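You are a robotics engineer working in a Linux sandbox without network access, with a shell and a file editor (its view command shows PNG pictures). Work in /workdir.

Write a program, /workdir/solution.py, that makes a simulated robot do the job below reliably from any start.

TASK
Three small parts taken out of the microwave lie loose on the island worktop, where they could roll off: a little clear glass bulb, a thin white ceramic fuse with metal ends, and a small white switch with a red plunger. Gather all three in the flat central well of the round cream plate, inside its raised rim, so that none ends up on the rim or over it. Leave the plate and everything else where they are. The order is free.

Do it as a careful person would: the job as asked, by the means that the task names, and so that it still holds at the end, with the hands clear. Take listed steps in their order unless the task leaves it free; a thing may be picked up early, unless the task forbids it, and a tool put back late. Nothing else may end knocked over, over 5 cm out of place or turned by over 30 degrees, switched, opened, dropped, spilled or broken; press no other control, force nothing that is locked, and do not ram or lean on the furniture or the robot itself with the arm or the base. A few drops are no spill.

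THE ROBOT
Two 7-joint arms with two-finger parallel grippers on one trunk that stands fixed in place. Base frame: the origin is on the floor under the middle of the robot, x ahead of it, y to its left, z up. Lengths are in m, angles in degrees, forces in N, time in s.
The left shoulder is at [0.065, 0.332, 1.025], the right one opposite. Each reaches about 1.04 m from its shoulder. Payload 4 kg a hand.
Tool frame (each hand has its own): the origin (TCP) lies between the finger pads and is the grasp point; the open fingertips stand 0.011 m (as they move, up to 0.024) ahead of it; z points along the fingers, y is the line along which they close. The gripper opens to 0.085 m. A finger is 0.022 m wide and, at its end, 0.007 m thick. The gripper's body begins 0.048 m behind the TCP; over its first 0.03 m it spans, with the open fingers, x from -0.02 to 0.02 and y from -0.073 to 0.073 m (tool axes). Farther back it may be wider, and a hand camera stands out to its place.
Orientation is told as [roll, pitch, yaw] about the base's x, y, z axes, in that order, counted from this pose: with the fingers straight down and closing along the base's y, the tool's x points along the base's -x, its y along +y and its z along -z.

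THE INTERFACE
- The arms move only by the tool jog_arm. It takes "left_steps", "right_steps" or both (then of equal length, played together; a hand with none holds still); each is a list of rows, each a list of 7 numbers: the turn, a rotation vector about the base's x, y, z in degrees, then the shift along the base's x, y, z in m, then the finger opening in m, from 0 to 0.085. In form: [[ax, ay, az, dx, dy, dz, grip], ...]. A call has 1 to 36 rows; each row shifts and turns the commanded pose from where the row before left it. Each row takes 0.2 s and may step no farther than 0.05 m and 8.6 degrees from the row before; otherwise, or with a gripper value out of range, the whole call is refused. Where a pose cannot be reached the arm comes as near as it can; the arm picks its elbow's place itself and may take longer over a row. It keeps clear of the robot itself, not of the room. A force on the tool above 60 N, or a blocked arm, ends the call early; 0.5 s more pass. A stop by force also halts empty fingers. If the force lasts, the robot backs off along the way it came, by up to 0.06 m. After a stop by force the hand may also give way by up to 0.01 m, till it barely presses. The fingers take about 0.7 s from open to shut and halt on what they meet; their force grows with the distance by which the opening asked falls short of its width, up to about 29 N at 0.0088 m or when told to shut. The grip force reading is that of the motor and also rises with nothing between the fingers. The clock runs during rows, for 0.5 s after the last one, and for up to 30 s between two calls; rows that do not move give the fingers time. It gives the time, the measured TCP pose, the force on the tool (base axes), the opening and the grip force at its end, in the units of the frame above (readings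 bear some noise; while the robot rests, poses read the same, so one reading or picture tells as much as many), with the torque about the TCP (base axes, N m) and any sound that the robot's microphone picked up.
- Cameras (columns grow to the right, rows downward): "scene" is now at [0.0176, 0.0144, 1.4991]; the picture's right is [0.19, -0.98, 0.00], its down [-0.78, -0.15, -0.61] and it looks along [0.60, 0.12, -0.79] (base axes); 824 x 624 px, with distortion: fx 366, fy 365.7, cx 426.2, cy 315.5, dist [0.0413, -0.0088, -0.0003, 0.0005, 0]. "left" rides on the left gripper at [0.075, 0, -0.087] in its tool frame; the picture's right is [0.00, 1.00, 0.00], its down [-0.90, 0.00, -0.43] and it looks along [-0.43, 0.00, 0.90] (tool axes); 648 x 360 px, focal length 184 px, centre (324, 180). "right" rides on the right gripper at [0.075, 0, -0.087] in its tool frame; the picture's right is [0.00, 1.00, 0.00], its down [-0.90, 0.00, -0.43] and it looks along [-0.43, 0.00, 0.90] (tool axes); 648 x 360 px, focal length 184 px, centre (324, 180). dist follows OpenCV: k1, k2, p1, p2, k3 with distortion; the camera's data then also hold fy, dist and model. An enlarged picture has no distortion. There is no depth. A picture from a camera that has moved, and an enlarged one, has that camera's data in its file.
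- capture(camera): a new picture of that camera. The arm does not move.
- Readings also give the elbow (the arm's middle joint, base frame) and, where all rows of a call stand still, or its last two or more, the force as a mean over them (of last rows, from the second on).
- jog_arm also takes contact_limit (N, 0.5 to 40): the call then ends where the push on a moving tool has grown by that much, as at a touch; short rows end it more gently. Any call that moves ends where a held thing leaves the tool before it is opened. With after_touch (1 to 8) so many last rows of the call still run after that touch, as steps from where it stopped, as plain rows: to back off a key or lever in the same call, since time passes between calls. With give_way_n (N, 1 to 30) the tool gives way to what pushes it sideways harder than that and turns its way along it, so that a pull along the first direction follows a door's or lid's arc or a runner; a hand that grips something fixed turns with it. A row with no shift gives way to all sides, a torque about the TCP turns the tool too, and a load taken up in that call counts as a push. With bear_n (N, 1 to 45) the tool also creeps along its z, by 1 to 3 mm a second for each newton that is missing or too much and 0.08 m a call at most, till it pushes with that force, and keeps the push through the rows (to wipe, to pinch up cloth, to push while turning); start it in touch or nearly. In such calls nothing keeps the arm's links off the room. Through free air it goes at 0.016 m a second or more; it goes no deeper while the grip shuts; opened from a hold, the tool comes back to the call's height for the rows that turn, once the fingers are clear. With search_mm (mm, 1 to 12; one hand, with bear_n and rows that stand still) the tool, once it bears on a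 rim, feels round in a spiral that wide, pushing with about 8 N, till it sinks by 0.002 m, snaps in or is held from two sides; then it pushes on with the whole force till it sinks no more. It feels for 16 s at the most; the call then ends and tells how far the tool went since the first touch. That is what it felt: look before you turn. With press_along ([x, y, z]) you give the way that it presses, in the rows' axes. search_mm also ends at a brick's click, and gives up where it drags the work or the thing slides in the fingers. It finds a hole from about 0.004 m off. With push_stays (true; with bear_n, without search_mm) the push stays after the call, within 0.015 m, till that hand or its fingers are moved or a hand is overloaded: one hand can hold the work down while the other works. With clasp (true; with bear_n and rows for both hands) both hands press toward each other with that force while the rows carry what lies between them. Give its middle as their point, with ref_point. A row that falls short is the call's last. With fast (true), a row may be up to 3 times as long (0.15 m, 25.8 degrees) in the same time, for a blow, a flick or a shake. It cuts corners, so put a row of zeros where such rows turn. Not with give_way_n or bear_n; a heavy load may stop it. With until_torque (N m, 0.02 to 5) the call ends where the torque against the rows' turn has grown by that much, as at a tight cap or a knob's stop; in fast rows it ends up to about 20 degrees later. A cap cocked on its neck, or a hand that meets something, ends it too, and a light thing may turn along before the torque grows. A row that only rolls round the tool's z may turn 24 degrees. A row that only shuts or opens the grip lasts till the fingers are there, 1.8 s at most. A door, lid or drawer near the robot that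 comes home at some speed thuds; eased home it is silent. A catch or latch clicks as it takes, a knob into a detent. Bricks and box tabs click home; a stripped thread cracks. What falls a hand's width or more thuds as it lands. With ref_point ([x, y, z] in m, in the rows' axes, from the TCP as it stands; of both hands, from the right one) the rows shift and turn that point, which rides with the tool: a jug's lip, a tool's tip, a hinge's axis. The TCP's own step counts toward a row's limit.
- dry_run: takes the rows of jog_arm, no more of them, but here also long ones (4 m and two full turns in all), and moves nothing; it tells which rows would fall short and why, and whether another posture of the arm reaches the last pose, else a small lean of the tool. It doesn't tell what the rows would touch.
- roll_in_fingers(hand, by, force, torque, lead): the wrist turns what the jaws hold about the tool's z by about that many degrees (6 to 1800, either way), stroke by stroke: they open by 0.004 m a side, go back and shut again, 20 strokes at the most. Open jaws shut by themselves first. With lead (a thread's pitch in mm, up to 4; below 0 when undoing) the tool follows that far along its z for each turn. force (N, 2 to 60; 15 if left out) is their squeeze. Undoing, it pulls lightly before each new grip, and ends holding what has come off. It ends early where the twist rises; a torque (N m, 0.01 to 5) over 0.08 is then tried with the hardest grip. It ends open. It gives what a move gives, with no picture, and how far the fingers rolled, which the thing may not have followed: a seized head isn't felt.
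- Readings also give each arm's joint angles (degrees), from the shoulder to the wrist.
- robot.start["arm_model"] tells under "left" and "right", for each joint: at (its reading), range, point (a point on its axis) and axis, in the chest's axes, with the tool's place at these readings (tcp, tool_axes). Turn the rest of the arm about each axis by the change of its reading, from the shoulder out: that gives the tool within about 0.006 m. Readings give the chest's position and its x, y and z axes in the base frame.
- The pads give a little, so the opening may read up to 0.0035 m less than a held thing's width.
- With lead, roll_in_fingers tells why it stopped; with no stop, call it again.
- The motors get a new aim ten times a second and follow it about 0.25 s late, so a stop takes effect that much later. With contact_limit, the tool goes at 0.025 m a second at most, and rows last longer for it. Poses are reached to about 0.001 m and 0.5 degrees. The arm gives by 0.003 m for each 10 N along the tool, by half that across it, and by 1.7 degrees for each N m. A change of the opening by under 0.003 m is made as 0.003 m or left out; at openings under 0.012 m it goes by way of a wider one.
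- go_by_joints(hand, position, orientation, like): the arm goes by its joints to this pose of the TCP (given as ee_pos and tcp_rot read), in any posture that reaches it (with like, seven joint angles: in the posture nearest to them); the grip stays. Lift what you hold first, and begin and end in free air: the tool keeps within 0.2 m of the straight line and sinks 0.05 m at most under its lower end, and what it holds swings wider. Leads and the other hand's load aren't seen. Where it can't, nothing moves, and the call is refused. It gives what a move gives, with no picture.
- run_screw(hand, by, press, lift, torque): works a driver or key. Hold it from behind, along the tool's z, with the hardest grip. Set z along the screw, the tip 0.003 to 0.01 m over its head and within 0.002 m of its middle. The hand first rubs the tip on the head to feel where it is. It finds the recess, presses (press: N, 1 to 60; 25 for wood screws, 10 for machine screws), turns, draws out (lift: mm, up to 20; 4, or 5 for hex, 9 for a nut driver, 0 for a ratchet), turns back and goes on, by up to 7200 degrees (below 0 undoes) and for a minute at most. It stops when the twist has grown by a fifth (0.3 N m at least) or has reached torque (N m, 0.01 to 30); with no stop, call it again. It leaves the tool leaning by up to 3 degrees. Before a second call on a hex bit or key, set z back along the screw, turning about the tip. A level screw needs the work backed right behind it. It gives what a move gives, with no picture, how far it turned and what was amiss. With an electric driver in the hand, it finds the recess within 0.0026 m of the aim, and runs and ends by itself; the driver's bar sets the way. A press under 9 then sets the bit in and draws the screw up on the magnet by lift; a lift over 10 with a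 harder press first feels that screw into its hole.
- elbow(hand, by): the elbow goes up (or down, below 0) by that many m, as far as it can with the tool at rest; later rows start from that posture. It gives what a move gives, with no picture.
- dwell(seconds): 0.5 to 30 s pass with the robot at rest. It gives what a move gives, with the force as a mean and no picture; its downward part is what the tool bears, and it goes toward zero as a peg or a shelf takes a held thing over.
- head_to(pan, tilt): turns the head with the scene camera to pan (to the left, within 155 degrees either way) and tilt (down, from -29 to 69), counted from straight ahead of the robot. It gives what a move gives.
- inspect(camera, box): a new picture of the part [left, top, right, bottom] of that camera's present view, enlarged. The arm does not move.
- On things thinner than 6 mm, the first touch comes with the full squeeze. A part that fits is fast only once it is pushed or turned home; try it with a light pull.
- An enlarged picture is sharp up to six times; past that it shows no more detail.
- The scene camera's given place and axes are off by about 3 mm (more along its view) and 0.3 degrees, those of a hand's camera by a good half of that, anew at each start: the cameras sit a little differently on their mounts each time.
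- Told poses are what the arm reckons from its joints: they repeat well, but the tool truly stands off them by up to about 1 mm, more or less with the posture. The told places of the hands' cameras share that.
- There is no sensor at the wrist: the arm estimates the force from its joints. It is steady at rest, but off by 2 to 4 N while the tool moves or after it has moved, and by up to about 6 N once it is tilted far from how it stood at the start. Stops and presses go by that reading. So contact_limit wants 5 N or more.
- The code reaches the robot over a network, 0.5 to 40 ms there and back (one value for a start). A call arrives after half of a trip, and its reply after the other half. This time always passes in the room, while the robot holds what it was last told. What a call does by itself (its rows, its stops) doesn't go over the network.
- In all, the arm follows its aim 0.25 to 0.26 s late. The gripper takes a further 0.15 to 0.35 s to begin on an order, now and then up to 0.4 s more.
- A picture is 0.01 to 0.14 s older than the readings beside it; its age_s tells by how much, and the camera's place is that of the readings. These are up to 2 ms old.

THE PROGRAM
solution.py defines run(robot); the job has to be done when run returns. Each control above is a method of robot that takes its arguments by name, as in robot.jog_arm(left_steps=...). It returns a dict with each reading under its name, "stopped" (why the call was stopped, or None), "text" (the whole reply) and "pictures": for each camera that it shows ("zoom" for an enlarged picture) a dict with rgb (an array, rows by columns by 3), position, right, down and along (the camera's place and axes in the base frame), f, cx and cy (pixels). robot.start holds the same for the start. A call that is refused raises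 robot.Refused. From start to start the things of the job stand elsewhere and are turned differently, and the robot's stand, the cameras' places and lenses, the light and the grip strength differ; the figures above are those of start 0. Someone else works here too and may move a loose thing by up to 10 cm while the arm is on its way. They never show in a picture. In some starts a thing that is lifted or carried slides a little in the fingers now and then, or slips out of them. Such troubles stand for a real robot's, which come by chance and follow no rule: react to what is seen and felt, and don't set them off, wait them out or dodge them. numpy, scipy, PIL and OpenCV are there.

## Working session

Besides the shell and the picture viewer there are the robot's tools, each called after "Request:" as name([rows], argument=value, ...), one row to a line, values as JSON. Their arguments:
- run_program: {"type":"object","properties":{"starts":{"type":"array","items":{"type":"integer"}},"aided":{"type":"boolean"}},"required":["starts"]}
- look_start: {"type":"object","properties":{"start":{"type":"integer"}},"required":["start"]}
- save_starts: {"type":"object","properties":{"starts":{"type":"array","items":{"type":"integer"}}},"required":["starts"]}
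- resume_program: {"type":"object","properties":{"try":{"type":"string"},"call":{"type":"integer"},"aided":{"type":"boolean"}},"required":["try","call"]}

Start 0 reads:
clock: 0.0
left_ee_pos: [0.3903, 0.3782, 1.1671]
left_tcp_rot: [0.0, 0.0, 0.0]
left_contact_force: [0.0, 0.0, 0.0]
left_ft_torque: [0.0, 0.0, 0.0]
left_opening: 0.0851
left_grip_force: 0.2
left_joint angles: [67.2, 13.5, 96.8, 83.0, -13.5, 98.3, -152.2]
left_elbow: [0.112, 0.2391, 1.433]
right_ee_pos: [0.3763, 0.0096, 1.1717]
right_tcp_rot: [0.1, 0.0, -0.1]
right_contact_force: [0.0, 0.0, 0.0]
right_ft_torque: [0.0, 0.0, 0.0]
right_opening: 0.0851
right_grip_force: 0.3
right_joint angles: [47.0, 21.8, 0.3, 56.1, -0.1, 102.0, 133.2]
right_elbow: [0.171, -0.219, 1.415]
chest position: [0.0002, -0.0001, 1.0249]
chest axes: [[1.0, -0.0002, 0.0], [0.0002, 1.0, 0.0], [0.0, 0.0, 1.0]]
head pan, tilt: [11.1, 52.2]
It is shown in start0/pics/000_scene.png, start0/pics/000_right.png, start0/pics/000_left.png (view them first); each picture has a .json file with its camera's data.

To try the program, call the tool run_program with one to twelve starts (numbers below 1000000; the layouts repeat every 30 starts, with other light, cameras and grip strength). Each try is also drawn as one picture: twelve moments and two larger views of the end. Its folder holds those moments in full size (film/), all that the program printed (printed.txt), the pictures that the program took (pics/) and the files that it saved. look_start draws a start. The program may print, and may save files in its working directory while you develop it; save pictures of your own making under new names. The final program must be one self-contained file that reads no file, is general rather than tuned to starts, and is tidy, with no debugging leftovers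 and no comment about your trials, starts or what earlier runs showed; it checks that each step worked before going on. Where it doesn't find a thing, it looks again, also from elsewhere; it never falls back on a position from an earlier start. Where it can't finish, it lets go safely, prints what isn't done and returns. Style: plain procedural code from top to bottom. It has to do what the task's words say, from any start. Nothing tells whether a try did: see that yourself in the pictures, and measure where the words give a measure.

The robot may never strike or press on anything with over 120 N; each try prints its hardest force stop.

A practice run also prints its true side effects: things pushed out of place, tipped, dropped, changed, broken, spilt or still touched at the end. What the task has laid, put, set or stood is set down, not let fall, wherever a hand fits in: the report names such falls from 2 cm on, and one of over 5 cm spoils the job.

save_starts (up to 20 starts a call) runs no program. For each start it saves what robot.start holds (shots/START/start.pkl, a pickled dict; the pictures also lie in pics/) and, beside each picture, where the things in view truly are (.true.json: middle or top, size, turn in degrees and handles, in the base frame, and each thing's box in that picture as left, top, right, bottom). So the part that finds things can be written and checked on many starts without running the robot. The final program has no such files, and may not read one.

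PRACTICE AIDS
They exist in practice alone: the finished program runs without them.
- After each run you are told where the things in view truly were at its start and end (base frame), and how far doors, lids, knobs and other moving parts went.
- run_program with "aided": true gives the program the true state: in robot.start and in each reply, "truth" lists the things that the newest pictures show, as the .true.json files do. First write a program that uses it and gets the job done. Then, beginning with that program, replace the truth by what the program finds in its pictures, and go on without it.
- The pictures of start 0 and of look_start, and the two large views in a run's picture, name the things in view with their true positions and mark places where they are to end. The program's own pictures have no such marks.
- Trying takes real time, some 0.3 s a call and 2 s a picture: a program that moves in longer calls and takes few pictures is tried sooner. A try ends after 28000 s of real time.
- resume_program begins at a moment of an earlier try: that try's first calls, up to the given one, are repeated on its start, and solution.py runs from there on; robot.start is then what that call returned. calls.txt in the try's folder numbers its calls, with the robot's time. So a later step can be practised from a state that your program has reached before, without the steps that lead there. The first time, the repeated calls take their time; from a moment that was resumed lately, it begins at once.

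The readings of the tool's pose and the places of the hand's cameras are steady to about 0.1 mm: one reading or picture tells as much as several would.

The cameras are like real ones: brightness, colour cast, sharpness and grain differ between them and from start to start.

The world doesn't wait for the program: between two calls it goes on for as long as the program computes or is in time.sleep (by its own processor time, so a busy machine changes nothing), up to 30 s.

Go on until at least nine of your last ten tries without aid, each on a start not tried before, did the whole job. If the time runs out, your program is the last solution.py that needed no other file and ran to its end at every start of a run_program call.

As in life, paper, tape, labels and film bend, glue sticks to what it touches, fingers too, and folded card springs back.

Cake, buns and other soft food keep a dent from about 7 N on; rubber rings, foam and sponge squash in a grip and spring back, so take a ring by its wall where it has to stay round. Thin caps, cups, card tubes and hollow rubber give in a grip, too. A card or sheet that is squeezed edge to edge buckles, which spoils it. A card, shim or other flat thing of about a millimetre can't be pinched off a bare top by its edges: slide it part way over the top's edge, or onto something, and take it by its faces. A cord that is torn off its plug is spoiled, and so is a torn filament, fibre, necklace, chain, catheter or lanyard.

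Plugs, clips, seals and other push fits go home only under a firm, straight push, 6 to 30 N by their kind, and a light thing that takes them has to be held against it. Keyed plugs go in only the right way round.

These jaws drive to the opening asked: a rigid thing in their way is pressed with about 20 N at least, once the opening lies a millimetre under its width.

```bash
cd /workdir; ls -laR . | head -50; cat start0/pics/*.json; nproc; python3 -V
```

```text
.:
total 16
drwxr-xr-x  4 agent agent 4096 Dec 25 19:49 .
drwxr-xr-x 22 root  root  4096 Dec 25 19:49 ..
drwxr-xr-x  2 agent agent 4096 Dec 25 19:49 pics
drwxr-xr-x  3 agent agent 4096 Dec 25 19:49 start0

./pics:
total 8
drwxr-xr-x 2 agent agent 4096 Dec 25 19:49 .
drwxr-xr-x 4 agent agent 4096 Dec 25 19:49 ..

./start0:
total 12
drwxr-xr-x 3 agent agent 4096 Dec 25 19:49 .
drwxr-xr-x 4 agent agent 4096 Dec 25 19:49 ..
drwxr-xr-x 2 agent agent 4096 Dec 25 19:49 pics

./start0/pics:
total 1392
drwxr-xr-x 2 agent agent   4096 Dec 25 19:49 .
drwxr-xr-x 3 agent agent   4096 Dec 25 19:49 ..
-rw-r--r-- 1 agent agent    191 Jan  1  1970 000_left.json
-rw-r--r-- 1 agent agent 337616 Jan  1  1970 000_left.png
-rw-r--r-- 1 agent agent    195 Jan  1  1970 000_right.json
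-rw-r--r-- 1 agent agent 328762 Jan  1  1970 000_right.png
-rw-r--r-- 1 agent agent    277 Jan  1  1970 000_scene.json
-rw-r--r-- 1 agent agent 730139 Jan  1  1970 000_scene.png
{"position": [0.3164, 0.3779, 1.255], "right": [0.0, 1.0, 0.0005], "down": [0.9025, -0.0002, 0.4306], "along": [0.4306, 0.0004, -0.9025], "f": 183.7, "cx": 324.0, "cy": 180.0, "age_s": 0.029}{"position": [0.3005, 0.0093, 1.2592], "right": [0.0012, 1.0, 0.0016], "down": [0.9024, -0.0018, 0.4309], "along": [0.4309, 0.0009, -0.9024], "f": 183.7, "cx": 324.0, "cy": 180.0, "age_s": 0.034}{"position": [0.0176, 0.0144, 1.4991], "right": [0.1922, -0.9814, 0.0], "down": [-0.7751, -0.1518, -0.6133], "along": [0.6019, 0.1179, -0.7898], "f": 366.0, "cx": 426.2, "cy": 315.5, "fy": 365.7, "dist": [0.0413, -0.0088, -0.0003, 0.0005, 0], "model": "radial", "age_s": 0.049}2
Python 3.13.15
```

View /workdir/start0/pics/000_scene.png

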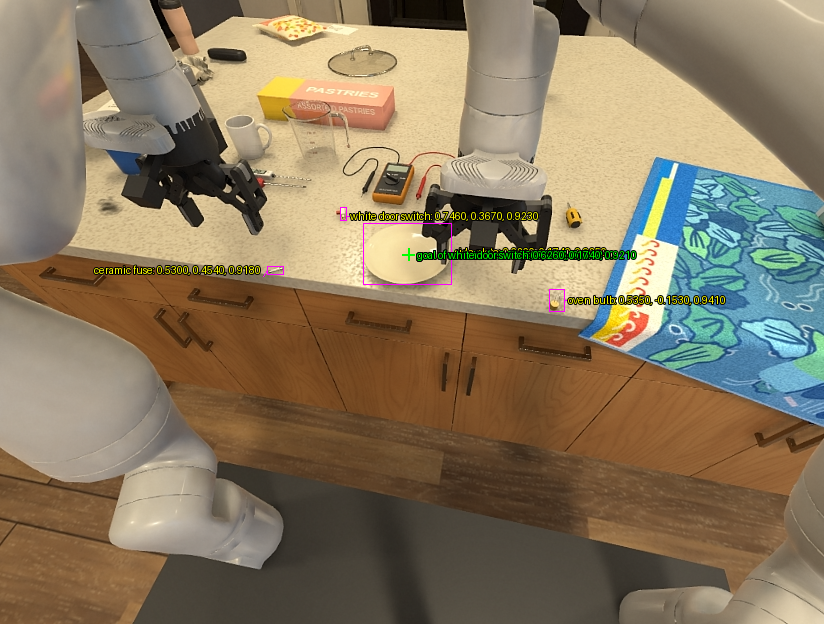

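View /workdir/start0/pics/000_right.png

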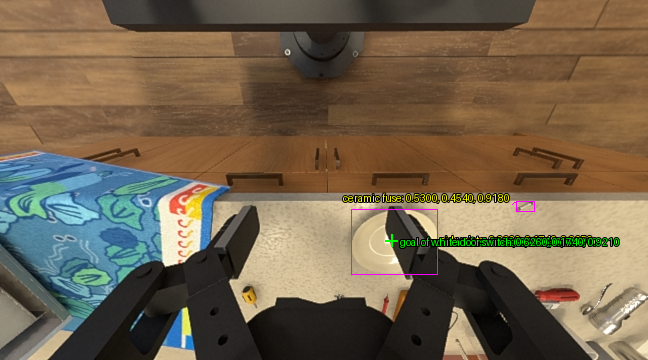

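View /workdir/start0/pics/000_left.png

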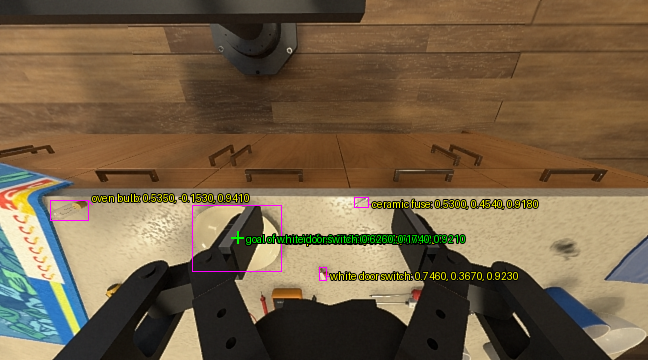

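Request:
save_starts(starts=[0,1,2,3,4,5,6,7,8,9,10,11,12,13,14,15,16,17,18,19])

```text
shots/0: start.pkl, pics/000_scene.true.json, pics/000_right.true.json, pics/000_left.true.json
shots/1: start.pkl, pics/000_scene.true.json, pics/000_right.true.json, pics/000_left.true.json
shots/2: start.pkl, pics/000_scene.true.json, pics/000_right.true.json, pics/000_left.true.json
shots/3: start.pkl, pics/000_scene.true.json, pics/000_right.true.json, pics/000_left.true.json
shots/4: start.pkl, pics/000_scene.true.json, pics/000_right.true.json, pics/000_left.true.json
shots/5: start.pkl, pics/000_scene.true.json, pics/000_right.true.json, pics/000_left.true.json
shots/6: start.pkl, pics/000_scene.true.json, pics/000_right.true.json, pics/000_left.true.json
shots/7: start.pkl, pics/000_scene.true.json, pics/000_right.true.json, pics/000_left.true.json
shots/8: start.pkl, pics/000_scene.true.json, pics/000_right.true.json, pics/000_left.true.json
shots/9: start.pkl, pics/000_scene.true.json, pics/000_right.true.json, pics/000_left.true.json
shots/10: start.pkl, pics/000_scene.true.json, pics/000_right.true.json, pics/000_left.true.json
shots/11: start.pkl, pics/000_scene.true.json, pics/000_right.true.json, pics/000_left.true.json
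shots/12: start.pkl, pics/000_scene.true.json, pics/000_right.true.json, pics/000_left.true.json
shots/13: start.pkl, pics/000_scene.true.json, pics/000_right.true.json, pics/000_left.true.json
shots/14: start.pkl, pics/000_scene.true.json, pics/000_right.true.json, pics/000_left.true.json
shots/15: start.pkl, pics/000_scene.true.json, pics/000_right.true.json, pics/000_left.true.json
shots/16: start.pkl, pics/000_scene.true.json, pics/000_right.true.json, pics/000_left.true.json
shots/17: start.pkl, pics/000_scene.true.json, pics/000_right.true.json, pics/000_left.true.json
shots/18: start.pkl, pics/000_scene.true.json, pics/000_right.true.json, pics/000_left.true.json
shots/19: start.pkl, pics/000_scene.true.json, pics/000_right.true.json, pics/000_left.true.json
```

```bash
cd /workdir; ls -R shots | head -30; ls pics | head; cat shots/0/pics/*scene*.true.json
```

```text
shots:
0
1
10
11
12
13
14
15
16
17
18
19
2
3
4
5
6
7
8
9

shots/0:
pics
start.pkl

shots/0/pics:
000_left.json
000_left.png
000_left.true.json
{"time_s": 0.0, "things": [{"name": "oven bulb", "centre": [0.535, -0.153, 0.941], "size": [0.022, 0.022, 0.052], "yaw": -131.0, "tilt": 0, "foot_top_z": [0.915, 0.967], "box": [549, 289, 564, 311]}, {"name": "side plate", "top": [0.626, 0.174, 0.921], "size": [0.117, 0.117], "yaw": 156.0}, {"name": "ceramic fuse", "centre": [0.53, 0.454, 0.918], "size": [0.032, 0.006, 0.006], "yaw": -55.0, "tilt": 0, "foot_top_z": [0.915, 0.921], "box": [267, 266, 283, 274]}, {"name": "white door switch", "centre": [0.746, 0.367, 0.923], "size": [0.036, 0.01, 0.016], "yaw": -160.0, "tilt": 0, "foot_top_z": [0.915, 0.931], "box": [340, 207, 346, 220]}, {"name": "side plate", "centre": [0.626, 0.174, 0.925], "size": [0.2, 0.197, 0.02], "yaw": 156.0, "tilt": 0, "foot_top_z": [0.915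, 0.935], "box": [363, 223, 451, 284]}]}
```

Request:
save_starts(starts=[20,21,22,23,24,25,26,27,28,29,30,31,32,33,34,35,36,37,38,39])

```text
shots/20: start.pkl, pics/000_scene.true.json, pics/000_right.true.json, pics/000_left.true.json
shots/21: start.pkl, pics/000_scene.true.json, pics/000_right.true.json, pics/000_left.true.json
shots/22: start.pkl, pics/000_scene.true.json, pics/000_right.true.json, pics/000_left.true.json
shots/23: start.pkl, pics/000_scene.true.json, pics/000_right.true.json, pics/000_left.true.json
shots/24: start.pkl, pics/000_scene.true.json, pics/000_right.true.json, pics/000_left.true.json
shots/25: start.pkl, pics/000_scene.true.json, pics/000_right.true.json, pics/000_left.true.json
shots/26: start.pkl, pics/000_scene.true.json, pics/000_right.true.json, pics/000_left.true.json
shots/27: start.pkl, pics/000_scene.true.json, pics/000_right.true.json, pics/000_left.true.json
shots/28: start.pkl, pics/000_scene.true.json, pics/000_right.true.json, pics/000_left.true.json
shots/29: start.pkl, pics/000_scene.true.json, pics/000_right.true.json, pics/000_left.true.json
shots/30: start.pkl, pics/000_scene.true.json, pics/000_right.true.json, pics/000_left.true.json
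shots/31: start.pkl, pics/000_scene.true.json, pics/000_right.true.json, pics/000_left.true.json
shots/32: start.pkl, pics/000_scene.true.json, pics/000_right.true.json, pics/000_left.true.json
shots/33: start.pkl, pics/000_scene.true.json, pics/000_right.true.json, pics/000_left.true.json
shots/34: start.pkl, pics/000_scene.true.json, pics/000_right.true.json, pics/000_left.true.json
shots/35: start.pkl, pics/000_scene.true.json, pics/000_right.true.json, pics/000_left.true.json
shots/36: start.pkl, pics/000_scene.true.json, pics/000_right.true.json, pics/000_left.true.json
shots/37: start.pkl, pics/000_scene.true.json, pics/000_right.true.json, pics/000_left.true.json
shots/38: start.pkl, pics/000_scene.true.json, pics/000_right.true.json, pics/000_left.true.json
shots/39: start.pkl, pics/000_scene.true.json, pics/000_right.true.json, pics/000_left.true.json
```

```bash
cd /workdir; cat > summ.py <<'E'
import json,pickle,glob,numpy as np
for s in range(40):
    st=pickle.load(open(f'shots/{s}/start.pkl','rb'))
    th={}
    for c in ['scene','left','right']:
        for t in json.load(open(f'shots/{s}/pics/000_{c}.true.json'))['things']:
            k=t['name']+('_top' if 'top' in t else '')
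            th.setdefault(k,t); th[k].setdefault('seen',[]).append(c[0])
    print(s, st['left_ee_pos'], st['right_ee_pos'], st['head pan, tilt'] if 'head pan, tilt' in st else '')
    for k,t in sorted(th.items()):
        print('    ',k,t.get('centre',t.get('top')),t['size'],t['yaw'],t.get('tilt'),t.get('foot_top_z'),''.join(t['seen']))
print(st.keys())
print({k:v for k,v in st.items() if k!='pictures'})
print({k:(v if k!='rgb' else v.shape) for k,v in st['pictures']['scene'].items()})
E
python3 summ.py
```

```text
0 [0.3903, 0.3782, 1.1671] [0.3763, 0.0096, 1.1717] [11.1, 52.2]
     ceramic fuse [0.53, 0.454, 0.918] [0.032, 0.006, 0.006] -55.0 0 [0.915, 0.921] slr
     oven bulb [0.535, -0.153, 0.941] [0.022, 0.022, 0.052] -131.0 0 [0.915, 0.967] slr
     side plate [0.626, 0.174, 0.925] [0.2, 0.197, 0.02] 156.0 0 [0.915, 0.935] slr
     side plate_top [0.626, 0.174, 0.921] [0.117, 0.117] 156.0 None None slr
     white door switch [0.746, 0.367, 0.923] [0.036, 0.01, 0.016] -160.0 0 [0.915, 0.931] slr
1 [0.3917, 0.2407, 1.189] [0.3556, -0.1207, 1.1685] [-4.4, 44.0]
     ceramic fuse [0.644, 0.292, 0.918] [0.032, 0.006, 0.006] 118.0 0 [0.915, 0.921] slr
     oven bulb [0.558, -0.2, 0.941] [0.022, 0.022, 0.052] -22.0 0 [0.915, 0.967] slr
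     side plate [0.688, 0.003, 0.925] [0.2, 0.197, 0.02] 103.0 0 [0.915, 0.935] slr
     side plate_top [0.688, 0.003, 0.921] [0.117, 0.117] 103.0 None None slr
     white door switch [0.707, 0.285, 0.923] [0.036, 0.01, 0.016] 161.0 0 [0.915, 0.931] slr
2 [0.3221, 0.1945, 1.2135] [0.3545, -0.126, 1.1496] [14.0, 44.0]
     ceramic fuse [0.587, 0.075, 0.918] [0.032, 0.006, 0.006] 179.0 0 [0.915, 0.921] slr
     oven bulb [0.821, -0.129, 0.941] [0.022, 0.022, 0.052] -115.0 0 [0.915, 0.967] slr
     side plate [0.635, -0.094, 0.925] [0.2, 0.197, 0.02] 135.0 0 [0.915, 0.935] slr
     side plate_top [0.635, -0.094, 0.921] [0.117, 0.117] 135.0 None None slr
     white door switch [0.808, 0.4, 0.923] [0.036, 0.01, 0.016] 179.0 0 [0.915, 0.931] slr
3 [0.3241, 0.1919, 1.2305] [0.3613, -0.1058, 1.1529] [10.6, 36.8]
     ceramic fuse [0.553, 0.252, 0.918] [0.032, 0.006, 0.006] -151.0 0 [0.915, 0.921] slr
     oven bulb [0.912, -0.058, 0.941] [0.022, 0.022, 0.052] -143.0 0 [0.915, 0.967] slr
     side plate [0.618, -0.017, 0.925] [0.2, 0.197, 0.02] -89.0 0 [0.915, 0.935] slr
     side plate_top [0.618, -0.017, 0.921] [0.117, 0.117] -89.0 None None slr
     white door switch [0.58, 0.207, 0.923] [0.036, 0.01, 0.016] -147.0 0 [0.915, 0.931] slrTraceback (most recent call last):
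  File "/workdir/summ.py", line 11, in <module>
    print('    ',k,t.get('centre',t.get('top')),t['size'],t['yaw'],t.get('tilt'),t.get('foot_top_z'),''.join(t['seen']))
                                                ~^^^^^^^^
KeyError: 'size'
```

```bash
cd /workdir; sed -i "s/t\['size'\],t\['yaw'\]/t.get('size'),t.get('yaw')/" summ.py; python3 summ.py | tail -n +25; cat shots/4/pics/000_scene.true.json
```

```text
     white door switch plunger [0.576, 0.217, 0.926] None None None None slr
4 [0.353, 0.1301, 1.1905] [0.313, -0.5717, 1.1228] [0.6, 46.8]
     ceramic fuse [0.629, 0.167, 0.918] [0.032, 0.006, 0.006] -100.0 0 [0.915, 0.921] slr
     oven bulb [0.721, -0.232, 0.941] [0.022, 0.022, 0.052] -36.0 0 [0.915, 0.967] slr
     side plate_top [0.701, -0.005, 0.921] [0.117, 0.117] -170.0 None None slr
     white door switch [0.558, 0.052, 0.923] [0.036, 0.01, 0.016] 98.0 0 [0.915, 0.931] slr
5 [0.3393, 0.1618, 1.2202] [0.4497, -0.096, 1.1231] [4.2, 53.0]
     ceramic fuse [0.608, 0.138, 0.918] [0.032, 0.006, 0.006] -19.0 0 [0.915, 0.921] slr
     oven bulb [0.614, -0.084, 0.941] [0.022, 0.022, 0.052] 153.0 0 [0.915, 0.967] slr
     side plate [0.77, 0.05, 0.925] [0.2, 0.197, 0.02] -90.0 0 [0.915, 0.935] slr
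     side plate_top [0.77, 0.05, 0.921] [0.117, 0.117] -90.0 None None slr
     white door switch [0.697, 0.182, 0.923] [0.036, 0.01, 0.016] 52.0 0 [0.915, 0.931] slr
6 [0.3248, 0.1901, 1.206] [0.4636, -0.5806, 1.1232] [15.4, 33.6]
     ceramic fuse [0.602, 0.347, 0.918] [0.032, 0.006, 0.006] -178.0 0 [0.915, 0.921] slr
     oven bulb [0.951, -0.15, 0.941] [0.022, 0.022, 0.052] 115.0 0 [0.915, 0.967] slr
     side plate_top [0.72, 0.007, 0.921] [0.117, 0.117] -143.0 None None slr
     white door switch [0.708, 0.392, 0.923] [0.036, 0.01, 0.016] -53.0 0 [0.915, 0.931] slr
7 [0.3516, 0.1351, 1.1708] [0.3081, -0.5768, 1.1974] [-16.7, 33.7]
     ceramic fuse [0.601, -0.025, 0.918] [0.032, 0.006, 0.006] -122.0 0 [0.915, 0.921] slr
     oven bulb [0.654, -0.197, 0.941] [0.022, 0.022, 0.052] 76.0 0 [0.915, 0.967] slr
     side plate_top [0.749, -0.022, 0.921] [0.117, 0.117] 177.0 None None slr
     white door switch [0.731, 0.164, 0.923] [0.036, 0.01, 0.016] 160.0 0 [0.915, 0.931] slr
8 [0.3705, 0.2713, 1.1857] [0.3687, -0.4934, 1.169] [16.2, 40.8]
     ceramic fuse [0.65, 0.437, 0.918] [0.032, 0.006, 0.006] -177.0 0 [0.915, 0.921] slr
     oven bulb [0.89, -0.026, 0.941] [0.022, 0.022, 0.052] -23.0 0 [0.915, 0.967] slr
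     side plate_top [0.731, 0.139, 0.921] [0.117, 0.117] 178.0 None None slr
     white door switch [0.697, 0.269, 0.923] [0.036, 0.01, 0.016] -20.0 0 [0.915, 0.931] slr
     white door switch plunger [0.691, 0.259, 0.926] None None None None slr
9 [0.3413, 0.1568, 1.1841] [0.3275, -0.5561, 1.1919] [4.2, 37.1]
     ceramic fuse [0.685, 0.149, 0.918] [0.032, 0.006, 0.006] 36.0 0 [0.915, 0.921] slr
     oven bulb [0.783, -0.128, 0.941] [0.022, 0.022, 0.052] 180.0 0 [0.915, 0.967] slr
     side plate_top [0.77, 0.0, 0.921] [0.117, 0.117] -90.0 None None slr
     white door switch [0.796, 0.135, 0.923] [0.036, 0.01, 0.016] -152.0 0 [0.915, 0.931] slr
10 [0.2995, 0.2276, 1.2387] [0.451, -0.0889, 1.123] [-0.2, 50.7]
     ceramic fuse [0.574, 0.354, 0.918] [0.032, 0.006, 0.006] 31.0 0 [0.915, 0.921] slr
     oven bulb [0.61, -0.178, 0.941] [0.022, 0.022, 0.052] 32.0 0 [0.915, 0.967] slr
     side plate [0.628, -0.002, 0.925] [0.2, 0.197, 0.02] -91.0 0 [0.915, 0.935] slr
     side plate_top [0.628, -0.002, 0.921] [0.117, 0.117] -91.0 None None slr
     stubby screwdriver [0.841, -0.2, 0.929] [0.09, 0.028, 0.032] 10.0 30 [0.908, 0.95] slr
     white door switch [0.755, 0.427, 0.923] [0.036, 0.01, 0.016] -110.0 0 [0.915, 0.931] slr
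11 [0.4051, 0.2164, 1.1571] [0.3182, -0.5662, 1.1696] [5.0, 36.6]
     ceramic fuse [0.791, 0.215, 0.918] [0.032, 0.006, 0.006] -18.0 0 [0.915, 0.921] slr
     oven bulb [0.695, -0.235, 0.941] [0.022, 0.022, 0.052] -3.0 0 [0.915, 0.967] slr
     side plate_top [0.712, -0.095, 0.921] [0.117, 0.117] 3.0 None None slr
     white door switch [0.624, 0.162, 0.923] [0.036, 0.01, 0.016] 63.0 0 [0.915, 0.931] slr
     white door switch plunger [0.632, 0.155, 0.926] None None None None slr
12 [0.3962, 0.2329, 1.1662] [0.4279, -0.1683, 1.1231] [7.4, 46.2]
     ceramic fuse [0.672, 0.285, 0.918] [0.032, 0.006, 0.006] -28.0 0 [0.915, 0.921] slr
     oven bulb [0.586, -0.137, 0.941] [0.022, 0.022, 0.052] 128.0 0 [0.915, 0.967] slr
     side plate [0.681, 0.071, 0.925] [0.2, 0.197, 0.02] 49.0 0 [0.915, 0.935] slr
     side plate_top [0.681, 0.071, 0.921] [0.117, 0.117] 49.0 None None slr
     white door switch [0.908, 0.131, 0.923] [0.036, 0.01, 0.016] 153.0 0 [0.915, 0.931] slr
13 [0.3506, 0.1366, 1.1883] [0.4074, -0.2139, 1.1232] [11.6, 42.0]
     ceramic fuse [0.638, 0.065, 0.918] [0.032, 0.006, 0.006] 178.0 0 [0.915, 0.921] slr
     oven bulb [0.933, -0.082, 0.941] [0.022, 0.022, 0.052] 27.0 0 [0.915, 0.967] slr
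     side plate [0.679, -0.105, 0.925] [0.2, 0.197, 0.02] 28.0 0 [0.915, 0.935] slr
     side plate_top [0.679, -0.105, 0.921] [0.117, 0.117] 28.0 None None slr
     white door switch [0.63, 0.112, 0.923] [0.036, 0.01, 0.016] 73.0 0 [0.915, 0.931] slr
14 [0.3739, 0.2689, 1.1766] [0.3693, -0.0719, 1.2098] [0.4, 35.8]
     ceramic fuse [0.787, 0.311, 0.918] [0.032, 0.006, 0.006] -146.0 0 [0.915, 0.921] slr
     oven bulb [0.626, -0.06, 0.941] [0.022, 0.022, 0.052] 13.0 0 [0.915, 0.967] slr
     side plate_top [0.758, 0.0, 0.921] [0.117, 0.117] 178.0 None None slr
     white door switch [0.888, 0.286, 0.923] [0.036, 0.01, 0.016] 82.0 0 [0.915, 0.931] slr
15 [0.4217, 0.1828, 1.1238] [0.4269, -0.1702, 1.1225] [-7.9, 28.7]
     ceramic fuse [0.646, 0.136, 0.918] [0.032, 0.006, 0.006] 101.0 0 [0.915, 0.921] slr
     oven bulb [0.761, -0.215, 0.941] [0.022, 0.022, 0.052] 125.0 0 [0.915, 0.967] slr
     side plate [0.725, -0.022, 0.925] [0.2, 0.197, 0.02] 1.0 0 [0.915, 0.935] slr
     side plate_top [0.725, -0.022, 0.921] [0.117, 0.117] 1.0 None None slr
     white door switch [0.684, 0.309, 0.923] [0.036, 0.01, 0.016] -23.0 0 [0.915, 0.931] slr
     white door switch plunger [0.677, 0.3, 0.926] None None None None slr
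16 [0.4015, 0.3657, 1.148] [0.4463, -0.1078, 1.1229] [20.3, 32.2]
     ceramic fuse [0.686, 0.386, 0.918] [0.032, 0.006, 0.006] -75.0 0 [0.915, 0.921] slr
     oven bulb [0.848, -0.063, 0.941] [0.022, 0.022, 0.052] 70.0 0 [0.915, 0.967] slr
     side plate [0.648, 0.005, 0.925] [0.2, 0.197, 0.02] 13.0 0 [0.915, 0.935] slr
     side plate_top [0.648, 0.005, 0.921] [0.117, 0.117] 13.0 None None slr
     stubby screwdriver [0.841, -0.25, 0.929] [0.09, 0.028, 0.032] 10.0 30 [0.908, 0.95] slr
     white door switch [0.609, 0.371, 0.923] [0.036, 0.01, 0.016] 122.0 0 [0.915, 0.931] slr
17 [0.3972, 0.2334, 1.1787] [0.3534, -0.1301, 1.1851] [-9.0, 46.7]
     ceramic fuse [0.646, 0.192, 0.918] [0.032, 0.006, 0.006] 97.0 0 [0.915, 0.921] slr
     oven bulb [0.621, -0.031, 0.941] [0.022, 0.022, 0.052] 88.0 0 [0.915, 0.967] slr
     side plate_top [0.748, -0.081, 0.921] [0.117, 0.117] 92.0 None None slr
     white door switch [0.833, 0.297, 0.923] [0.036, 0.01, 0.016] -10.0 0 [0.915, 0.931] slr
18 [0.3058, 0.2176, 1.2177] [0.453, -0.0792, 1.1224] [16.5, 33.8]
     ceramic fuse [0.588, 0.388, 0.918] [0.032, 0.006, 0.006] 74.0 0 [0.915, 0.921] slr
     oven bulb [0.877, -0.041, 0.941] [0.022, 0.022, 0.052] 71.0 0 [0.915, 0.967] slr
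     side plate [0.702, 0.023, 0.925] [0.2, 0.197, 0.02] 147.0 0 [0.915, 0.935] slr
     side plate_top [0.702, 0.023, 0.921] [0.117, 0.117] 147.0 None None slr
     white door switch [0.855, 0.322, 0.923] [0.036, 0.01, 0.016] 7.0 0 [0.915, 0.931] slr
19 [0.3026, 0.2234, 1.2176] [0.4558, -0.5924, 1.1235] [12.9, 44.2]
     oven bulb [0.698, -0.145, 0.941] [0.022, 0.022, 0.052] -80.0 0 [0.915, 0.967] slr
     side plate_top [0.733, 0.013, 0.921] [0.117, 0.117] 109.0 None None slr
     white door switch [0.865, 0.318, 0.923] [0.036, 0.01, 0.016] -75.0 0 [0.915, 0.931] slr
20 [0.3951, 0.2356, 1.1501] [0.3306, -0.5519, 1.2084] [-8.1, 30.0]
     ceramic fuse [0.729, 0.156, 0.918] [0.032, 0.006, 0.006] 106.0 0 [0.915, 0.921] slr
     oven bulb [0.907, -0.212, 0.941] [0.022, 0.022, 0.052] 145.0 0 [0.915, 0.967] slr
     side plate [0.661, -0.028, 0.925] [0.2, 0.197, 0.02] 133.0 0 [0.915, 0.935] slr
     side plate_top [0.661, -0.028, 0.921] [0.117, 0.117] 133.0 None None slr
     white door switch [0.839, 0.299, 0.923] [0.036, 0.01, 0.016] 126.0 0 [0.915, 0.931] slr
21 [0.4153, 0.1976, 1.148] [0.3351, -0.5458, 1.1745] [12.5, 50.7]
     ceramic fuse [0.596, 0.343, 0.918] [0.032, 0.006, 0.006] -84.0 0 [0.915, 0.921] slr
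     oven bulb [0.654, -0.227, 0.941] [0.022, 0.022, 0.052] 67.0 0 [0.915, 0.967] slr
     side plate_top [0.741, -0.015, 0.921] [0.117, 0.117] 96.0 None None slr
     white door switch [0.663, 0.132, 0.923] [0.036, 0.01, 0.016] -103.0 0 [0.915, 0.931] slr
     white door switch plunger [0.653, 0.137, 0.926] None None None None slr
22 [0.3965, 0.2339, 1.1651] [0.3372, -0.5412, 1.123] [6.8, 32.1]
     ceramic fuse [0.673, 0.254, 0.918] [0.032, 0.006, 0.006] -49.0 0 [0.915, 0.921] slr
     oven bulb [0.66, -0.211, 0.941] [0.022, 0.022, 0.052] -165.0 0 [0.915, 0.967] slr
     side plate [0.646, -0.046, 0.925] [0.2, 0.197, 0.02] 145.0 0 [0.915, 0.935] slr
     side plate_top [0.646, -0.046, 0.921] [0.117, 0.117] 145.0 None None slr
     white door switch [0.554, 0.282, 0.923] [0.036, 0.01, 0.016] -14.0 0 [0.915, 0.931] slr
     white door switch plunger [0.549, 0.272, 0.926] None None None None slr
23 [0.3929, 0.2387, 1.1777] [0.3271, -0.5563, 1.2036] [3.4, 41.1]
     ceramic fuse [0.722, 0.2, 0.918] [0.032, 0.006, 0.006] 133.0 0 [0.915, 0.921] slr
     oven bulb [0.68, -0.241, 0.941] [0.022, 0.022, 0.052] 168.0 0 [0.915, 0.967] slr
     side plate_top [0.743, -0.092, 0.921] [0.117, 0.117] 81.0 None None slr
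     white door switch [0.779, 0.285, 0.923] [0.036, 0.01, 0.016] -88.0 0 [0.915, 0.931] slr
24 [0.4035, 0.2211, 1.1788] [0.3605, -0.1074, 1.1609] [12.1, 45.4]
     ceramic fuse [0.676, 0.408, 0.918] [0.032, 0.006, 0.006] 8.0 0 [0.915, 0.921] slr
     oven bulb [0.662, -0.026, 0.941] [0.022, 0.022, 0.052] 116.0 0 [0.915, 0.967] slr
     side plate_top [0.798, -0.041, 0.921] [0.117, 0.117] 84.0 None None slr
     white door switch [0.696, 0.216, 0.923] [0.036, 0.01, 0.016] -49.0 0 [0.915, 0.931] slr
     white door switch plunger [0.686, 0.211, 0.926] None None None None slr
25 [0.3074, 0.2173, 1.2262] [0.3519, -0.1341, 1.1549] [-1.7, 24.6]
     ceramic fuse [0.798, 0.132, 0.918] [0.032, 0.006, 0.006] 141.0 0 [0.915, 0.921] slr
     oven bulb [0.97, -0.118, 0.941] [0.022, 0.022, 0.052] 55.0 0 [0.915, 0.967] slr
     side plate_top [0.786, -0.016, 0.921] [0.117, 0.117] -100.0 None None slr
     white door switch [0.942, 0.418, 0.923] [0.036, 0.01, 0.016] 19.0 0 [0.915, 0.931] slr
26 [0.3288, 0.183, 1.1834] [0.3451, -0.5327, 1.1787] [4.9, 49.1]
     oven bulb [0.603, -0.09, 0.941] [0.022, 0.022, 0.052] 29.0 0 [0.915, 0.967] slr
     side plate_top [0.77, 0.0, 0.921] [0.117, 0.117] -90.0 None None slr
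     white door switch [0.9, 0.073, 0.923] [0.036, 0.01, 0.016] -15.0 0 [0.915, 0.931] slr
27 [0.4227, 0.1796, 1.1233] [0.424, -0.1781, 1.1223] [1.0, 38.0]
     ceramic fuse [0.796, 0.313, 0.918] [0.032, 0.006, 0.006] -27.0 0 [0.915, 0.921] slr
     oven bulb [0.595, -0.23, 0.941] [0.022, 0.022, 0.052] -106.0 0 [0.915, 0.967] slr
     side plate [0.671, -0.07, 0.925] [0.2, 0.197, 0.02] 118.0 0 [0.915, 0.935] slr
     side plate_top [0.671, -0.07, 0.921] [0.117, 0.117] 118.0 None None slr
     white door switch [0.544, 0.151, 0.923] [0.036, 0.01, 0.016] -105.0 0 [0.915, 0.931] slr
     white door switch plunger [0.534, 0.156, 0.926] None None None None slr
28 [0.4165, 0.1957, 1.1508] [0.4428, -0.1244, 1.1229] [14.3, 31.9]
     ceramic fuse [0.61, 0.153, 0.918] [0.032, 0.006, 0.006] -77.0 0 [0.915, 0.921] slr
     oven bulb [0.629, -0.194, 0.941] [0.022, 0.022, 0.052] -153.0 0 [0.915, 0.967] slr
     side plate [0.665, -0.022, 0.925] [0.2, 0.197, 0.02] -84.0 0 [0.915, 0.935] slr
     side plate_top [0.665, -0.022, 0.921] [0.117, 0.117] -84.0 None None slr
     white door switch [0.657, 0.381, 0.923] [0.036, 0.01, 0.016] -80.0 0 [0.915, 0.931] slr
     white door switch plunger [0.646, 0.382, 0.926] None None None None slr
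29 [0.4023, 0.2212, 1.1644] [0.4615, -0.5843, 1.1548] [-1.6, 44.2]
     ceramic fuse [0.725, 0.209, 0.918] [0.032, 0.006, 0.006] -13.0 0 [0.915, 0.921] slr
     oven bulb [0.6, -0.137, 0.941] [0.022, 0.022, 0.052] -166.0 0 [0.915, 0.967] slr
     side plate [0.711, 0.033, 0.925] [0.2, 0.197, 0.02] -73.0 0 [0.915, 0.935] slr
     side plate_top [0.711, 0.033, 0.921] [0.117, 0.117] -73.0 None None slr
     white door switch [0.711, 0.424, 0.923] [0.036, 0.01, 0.016] 165.0 0 [0.915, 0.931] slr
30 [0.3573, 0.289, 1.2027] [0.3749, -0.022, 1.1235] [9.3, 37.0]
     ceramic fuse [0.53, 0.454, 0.918] [0.032, 0.006, 0.006] -55.0 0 [0.915, 0.921] slr
     oven bulb [0.535, -0.153, 0.941] [0.022, 0.022, 0.052] -131.0 0 [0.915, 0.967] slr
     side plate [0.626, 0.174, 0.925] [0.2, 0.197, 0.02] 156.0 0 [0.915, 0.935] slr
     side plate_top [0.626, 0.174, 0.921] [0.117, 0.117] 156.0 None None slr
     white door switch [0.746, 0.367, 0.923] [0.036, 0.01, 0.016] -160.0 0 [0.915, 0.931] slr
31 [0.3151, 0.2054, 1.2273] [0.4504, -0.0944, 1.123] [5.7, 53.8]
     ceramic fuse [0.644, 0.292, 0.918] [0.032, 0.006, 0.006] 118.0 0 [0.915, 0.921] slr
     oven bulb [0.558, -0.2, 0.941] [0.022, 0.022, 0.052] -22.0 0 [0.915, 0.967] slr
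     side plate [0.688, 0.003, 0.925] [0.2, 0.197, 0.02] 103.0 0 [0.915, 0.935] slr
     side plate_top [0.688, 0.003, 0.921] [0.117, 0.117] 103.0 None None slr
     white door switch [0.707, 0.285, 0.923] [0.036, 0.01, 0.016] 161.0 0 [0.915, 0.931] slr
32 [0.3256, 0.1879, 1.2276] [0.4283, -0.1658, 1.123] [-0.2, 32.9]
     ceramic fuse [0.587, 0.075, 0.918] [0.032, 0.006, 0.006] 179.0 0 [0.915, 0.921] slr
     oven bulb [0.821, -0.129, 0.941] [0.022, 0.022, 0.052] -115.0 0 [0.915, 0.967] slr
     side plate [0.635, -0.094, 0.925] [0.2, 0.197, 0.02] 135.0 0 [0.915, 0.935] slr
     side plate_top [0.635, -0.094, 0.921] [0.117, 0.117] 135.0 None None slr
     stubby screwdriver [0.841, -0.25, 0.929] [0.09, 0.028, 0.032] 10.0 30 [0.908, 0.95] slr
     white door switch [0.808, 0.4, 0.923] [0.036, 0.01, 0.016] 179.0 0 [0.915, 0.931] slr
33 [0.3829, 0.255, 1.1948] [0.4399, -0.1328, 1.1231] [-8.3, 39.1]
     ceramic fuse [0.553, 0.252, 0.918] [0.032, 0.006, 0.006] -151.0 0 [0.915, 0.921] slr
     oven bulb [0.912, -0.058, 0.941] [0.022, 0.022, 0.052] -143.0 0 [0.915, 0.967] slr
     side plate [0.618, -0.017, 0.925] [0.2, 0.197, 0.02] -89.0 0 [0.915, 0.935] slr
     side plate_top [0.618, -0.017, 0.921] [0.117, 0.117] -89.0 None None slr
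     stubby screwdriver [0.842, -0.25, 0.929] [0.09, 0.028, 0.032] 10.0 30 [0.908, 0.95] slr
     white door switch [0.58, 0.207, 0.923] [0.036, 0.01, 0.016] -147.0 0 [0.915, 0.931] slr
     white door switch plunger [0.576, 0.217, 0.926] None None None None slr
34 [0.4287, 0.1649, 1.1228] [0.3078, -0.5719, 1.1233] [11.3, 31.1]
     ceramic fuse [0.629, 0.167, 0.918] [0.032, 0.006, 0.006] -100.0 0 [0.915, 0.921] slr
     oven bulb [0.721, -0.232, 0.941] [0.022, 0.022, 0.052] -36.0 0 [0.915, 0.967] slr
     side plate [0.701, -0.005, 0.925] [0.2, 0.197, 0.02] -170.0 0 [0.915, 0.935] slr
     side plate_top [0.701, -0.005, 0.921] [0.117, 0.117] -170.0 None None slr
     white door switch [0.558, 0.052, 0.923] [0.036, 0.01, 0.016] 98.0 0 [0.915, 0.931] slr
35 [0.3281, 0.1842, 1.2043] [0.3681, -0.0792, 1.1872] [-8.3, 33.6]
     ceramic fuse [0.608, 0.138, 0.918] [0.032, 0.006, 0.006] -19.0 0 [0.915, 0.921] slr
     oven bulb [0.614, -0.084, 0.941] [0.022, 0.022, 0.052] 153.0 0 [0.915, 0.967] slr
     side plate_top [0.77, 0.05, 0.921] [0.117, 0.117] -90.0 None None slr
     white door switch [0.697, 0.182, 0.923] [0.036, 0.01, 0.016] 52.0 0 [0.915, 0.931] slr
36 [0.3894, 0.2449, 1.1769] [0.4642, -0.581, 1.1239] [7.1, 42.9]
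     ceramic fuse [0.602, 0.347, 0.918] [0.032, 0.006, 0.006] -178.0 0 [0.915, 0.921] slr
     oven bulb [0.951, -0.15, 0.941] [0.022, 0.022, 0.052] 115.0 0 [0.915, 0.967] slr
     side plate_top [0.72, 0.007, 0.921] [0.117, 0.117] -143.0 None None slr
     white door switch [0.708, 0.392, 0.923] [0.036, 0.01, 0.016] -53.0 0 [0.915, 0.931] slr
37 [0.4405, 0.1309, 1.1231] [0.3079, -0.5773, 1.1846] [-8.2, 42.0]
     ceramic fuse [0.601, -0.025, 0.918] [0.032, 0.006, 0.006] -122.0 0 [0.915, 0.921] slr
     oven bulb [0.654, -0.197, 0.941] [0.022, 0.022, 0.052] 76.0 0 [0.915, 0.967] slr
     side plate [0.749, -0.022, 0.925] [0.2, 0.197, 0.02] 177.0 0 [0.915, 0.935] slr
     side plate_top [0.749, -0.022, 0.921] [0.117, 0.117] 177.0 None None slr
     white door switch [0.731, 0.164, 0.923] [0.036, 0.01, 0.016] 160.0 0 [0.915, 0.931] slr
38 [0.3502, 0.2978, 1.185] [0.4554, -0.0633, 1.1238] [16.8, 48.8]
     ceramic fuse [0.65, 0.437, 0.918] [0.032, 0.006, 0.006] -177.0 0 [0.915, 0.921] slr
     oven bulb [0.89, -0.026, 0.941] [0.022, 0.022, 0.052] -23.0 0 [0.915, 0.967] slr
     side plate [0.731, 0.139, 0.925] [0.2, 0.197, 0.02] 178.0 0 [0.915, 0.935] slr
     side plate_top [0.731, 0.139, 0.921] [0.117, 0.117] 178.0 None None slr
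     white door switch [0.697, 0.269, 0.923] [0.036, 0.01, 0.016] -20.0 0 [0.915, 0.931] slr
     white door switch plunger [0.691, 0.259, 0.926] None None None None slr
39 [0.3328, 0.1758, 1.2092] [0.3541, -0.126, 1.2004] [-10.9, 31.1]
     ceramic fuse [0.685, 0.149, 0.918] [0.032, 0.006, 0.006] 36.0 0 [0.915, 0.921] slr
     oven bulb [0.783, -0.128, 0.941] [0.022, 0.022, 0.052] 180.0 0 [0.915, 0.967] slr
     side plate_top [0.77, 0.0, 0.921] [0.117, 0.117] -90.0 None None slr
     white door switch [0.796, 0.135, 0.923] [0.036, 0.01, 0.016] -152.0 0 [0.915, 0.931] slr
dict_keys(['stopped', 'text', 'clock', 'left_ee_pos', 'left_tcp_rot', 'left_contact_force', 'left_ft_torque', 'left_opening', 'left_grip_force', 'left_joint angles', 'left_elbow', 'right_ee_pos', 'right_tcp_rot', 'right_contact_force', 'right_ft_torque', 'right_opening', 'right_grip_force', 'right_joint angles', 'right_elbow', 'chest position', 'chest axes', 'head pan, tilt', 'pictures', 'arm_model'])
{'stopped': None, 'text': 'clock: 0.0\nleft_ee_pos: [0.3328, 0.1758, 1.2092]\nleft_tcp_rot: [0.0, 0.0, 0.0]\nleft_contact_force: [0.0, 0.0, 0.0]\nleft_ft_torque: [0.0, 0.0, 0.0]\nleft_opening: 0.0851\nleft_grip_force: 0.1\nleft_joint angles: [29.8, 1.0, 0.6, 75.6, 0.0, 103.4, 150.8]\nleft_elbow: [0.0689, 0.331, 1.4451]\nright_ee_pos: [0.3541, -0.126, 1.2004]\nright_tcp_rot: [0.1, -0.1, 0.1]\nright_contact_force: [0.0, 0.0, 0.0]\nright_ft_torque: [0.0, 0.0, 0.0]\nright_opening: 0.0851\nright_grip_force: 0.1\nright_joint angles: [33.3, 6.9, -1.4, 70.7, 0.2, 102.3, 145.4]\nright_elbow: [0.105, -0.3068, 1.4421]\nchest position: [-0.0001, 0.0002, 1.0247]\nchest axes: [[1.0, -0.0002, 0.0], [0.0002, 1.0, 0.0], [0.0, 0.0, 1.0]]\nhead pan, tilt: [-10.9, 31.1]', 'clock': 0.0, 'left_ee_pos': [0.3328, 0.1758, 1.2092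], 'left_tcp_rot': [0.0, 0.0, 0.0], 'left_contact_force': [0.0, 0.0, 0.0], 'left_ft_torque': [0.0, 0.0, 0.0], 'left_opening': 0.0851, 'left_grip_force': 0.1, 'left_joint angles': [29.8, 1.0, 0.6, 75.6, 0.0, 103.4, 150.8], 'left_elbow': [0.0689, 0.331, 1.4451], 'right_ee_pos': [0.3541, -0.126, 1.2004], 'right_tcp_rot': [0.1, -0.1, 0.1], 'right_contact_force': [0.0, 0.0, 0.0], 'right_ft_torque': [0.0, 0.0, 0.0], 'right_opening': 0.0851, 'right_grip_force': 0.1, 'right_joint angles': [33.3, 6.9, -1.4, 70.7, 0.2, 102.3, 145.4], 'right_elbow': [0.105, -0.3068, 1.4421], 'chest position': [-0.0001, 0.0002, 1.0247], 'chest axes': [[1.0, -0.0002, 0.0], [0.0002, 1.0, 0.0], [0.0, 0.0, 1.0]], 'head pan, tilt': [-10.9, 31.1], 'arm_model': {'left': {'at': [29.78, 1.0, 0.55, 75.57, 0.01, 103.44, 150.76], 'range': [[-175.0, 175.0], [-126.0, 126.0], [-175.0, 175.0], [2.0, 145.0], [-175.0, 175.0], [-117.0, 117.0], [-175.0, 175.0]], 'point': [[0.06, 0.33, -0.1284], [0.0627, 0.3347, 0.0], [0.069, 0.3384, 0.2103], [0.0691, 0.331, 0.4207], [0.2429, 0.2264, 0.4691], [0.3327, 0.176, 0.4937], [0.3327, 0.1759, 0.3263]], 'axis': [[0.0, 0.0, -1.0], [0.4967, 0.8679, 0.0], [0.0152, -0.0087, 0.9998], [0.4883, 0.8727, 0.0002], [0.8488, -0.475, 0.2323], [0.4882, 0.8727, 0.0004], [0.0001, 0.0004, -1.0]], 'slides': [False, False, False, False, False, False, False], 'tcp': [0.3327, 0.1759, 0.1842], 'tool_axes': [[-1.0, -0.0002, -0.0001], [-0.0002, 1.0, 0.0004], [0.0001, 0.0004, -1.0]]}, 'right': {'at': [33.33, 6.94, -1.44, 70.68, 0.17, 102.29, 145.38], 'range': [[-175.0, 175.0], [-126.0, 126.0], [-175.0, 175.0], [2.0, 145.0], [-175.0, 175.0], [-117.0, 117.0], [-175.0, 175.0]], 'point': [[0.06, -0.33, -0.1284], [0.063, -0.3345, 0.0], [0.0877, -0.3258, 0.2088], [0.1053, -0.3066, 0.4177], [0.269, -0.1855, 0.4624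], [0.354, -0.1264, 0.4851], [0.3541, -0.1261, 0.3177]], 'axis': [[0.0, 0.0, 1.0], [-0.5495, 0.8355, 0.0], [-0.101, -0.0664, -0.9927], [-0.5701, 0.8216, 0.003], [-0.8029, -0.5563, -0.2144], [-0.5695, 0.822, 0.0001], [-0.0013, -0.001, 1.0]], 'slides': [False, False, False, False, False, False, False], 'tcp': [0.3542, -0.1259, 0.1756], 'tool_axes': [[-1.0, -0.0017, -0.0013], [-0.0017, 1.0, 0.001], [0.0013, 0.001, -1.0]]}}}
{'position': array([ 0.0324, -0.017 ,  1.5298]), 'right': array([-0.189, -0.982,  0.   ]), 'down': array([-0.5066,  0.0975, -0.8566]), 'along': array([ 0.8412, -0.1619, -0.5159]), 'f': 427.7, 'cx': 426.2, 'cy': 315.5, 'fy': 427.3, 'dist': array([ 0.0413, -0.0088, -0.0003,  0.0005,  0.    ]), 'model': 'radial', 'age_s': 0.023, 'rgb': (624, 824, 3)}
{"time_s": 0.0, "things": [{"name": "oven bulb", "centre": [0.721, -0.232, 0.941], "size": [0.022, 0.022, 0.052], "yaw": -36.0, "tilt": 0, "foot_top_z": [0.915, 0.967], "box": [529, 252, 542, 273]}, {"name": "side plate", "top": [0.701, -0.005, 0.921], "size": [0.117, 0.117], "yaw": -170.0}, {"name": "ceramic fuse", "centre": [0.629, 0.167, 0.918], "size": [0.032, 0.006, 0.006], "yaw": -100.0, "tilt": 0, "foot_top_z": [0.915, 0.921], "box": [345, 293, 354, 297]}, {"name": "white door switch", "centre": [0.558, 0.052, 0.923], "size": [0.036, 0.01, 0.016], "yaw": 98.0, "tilt": 0, "foot_top_z": [0.915, 0.931], "box": [395, 314, 413, 323]}]}
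```

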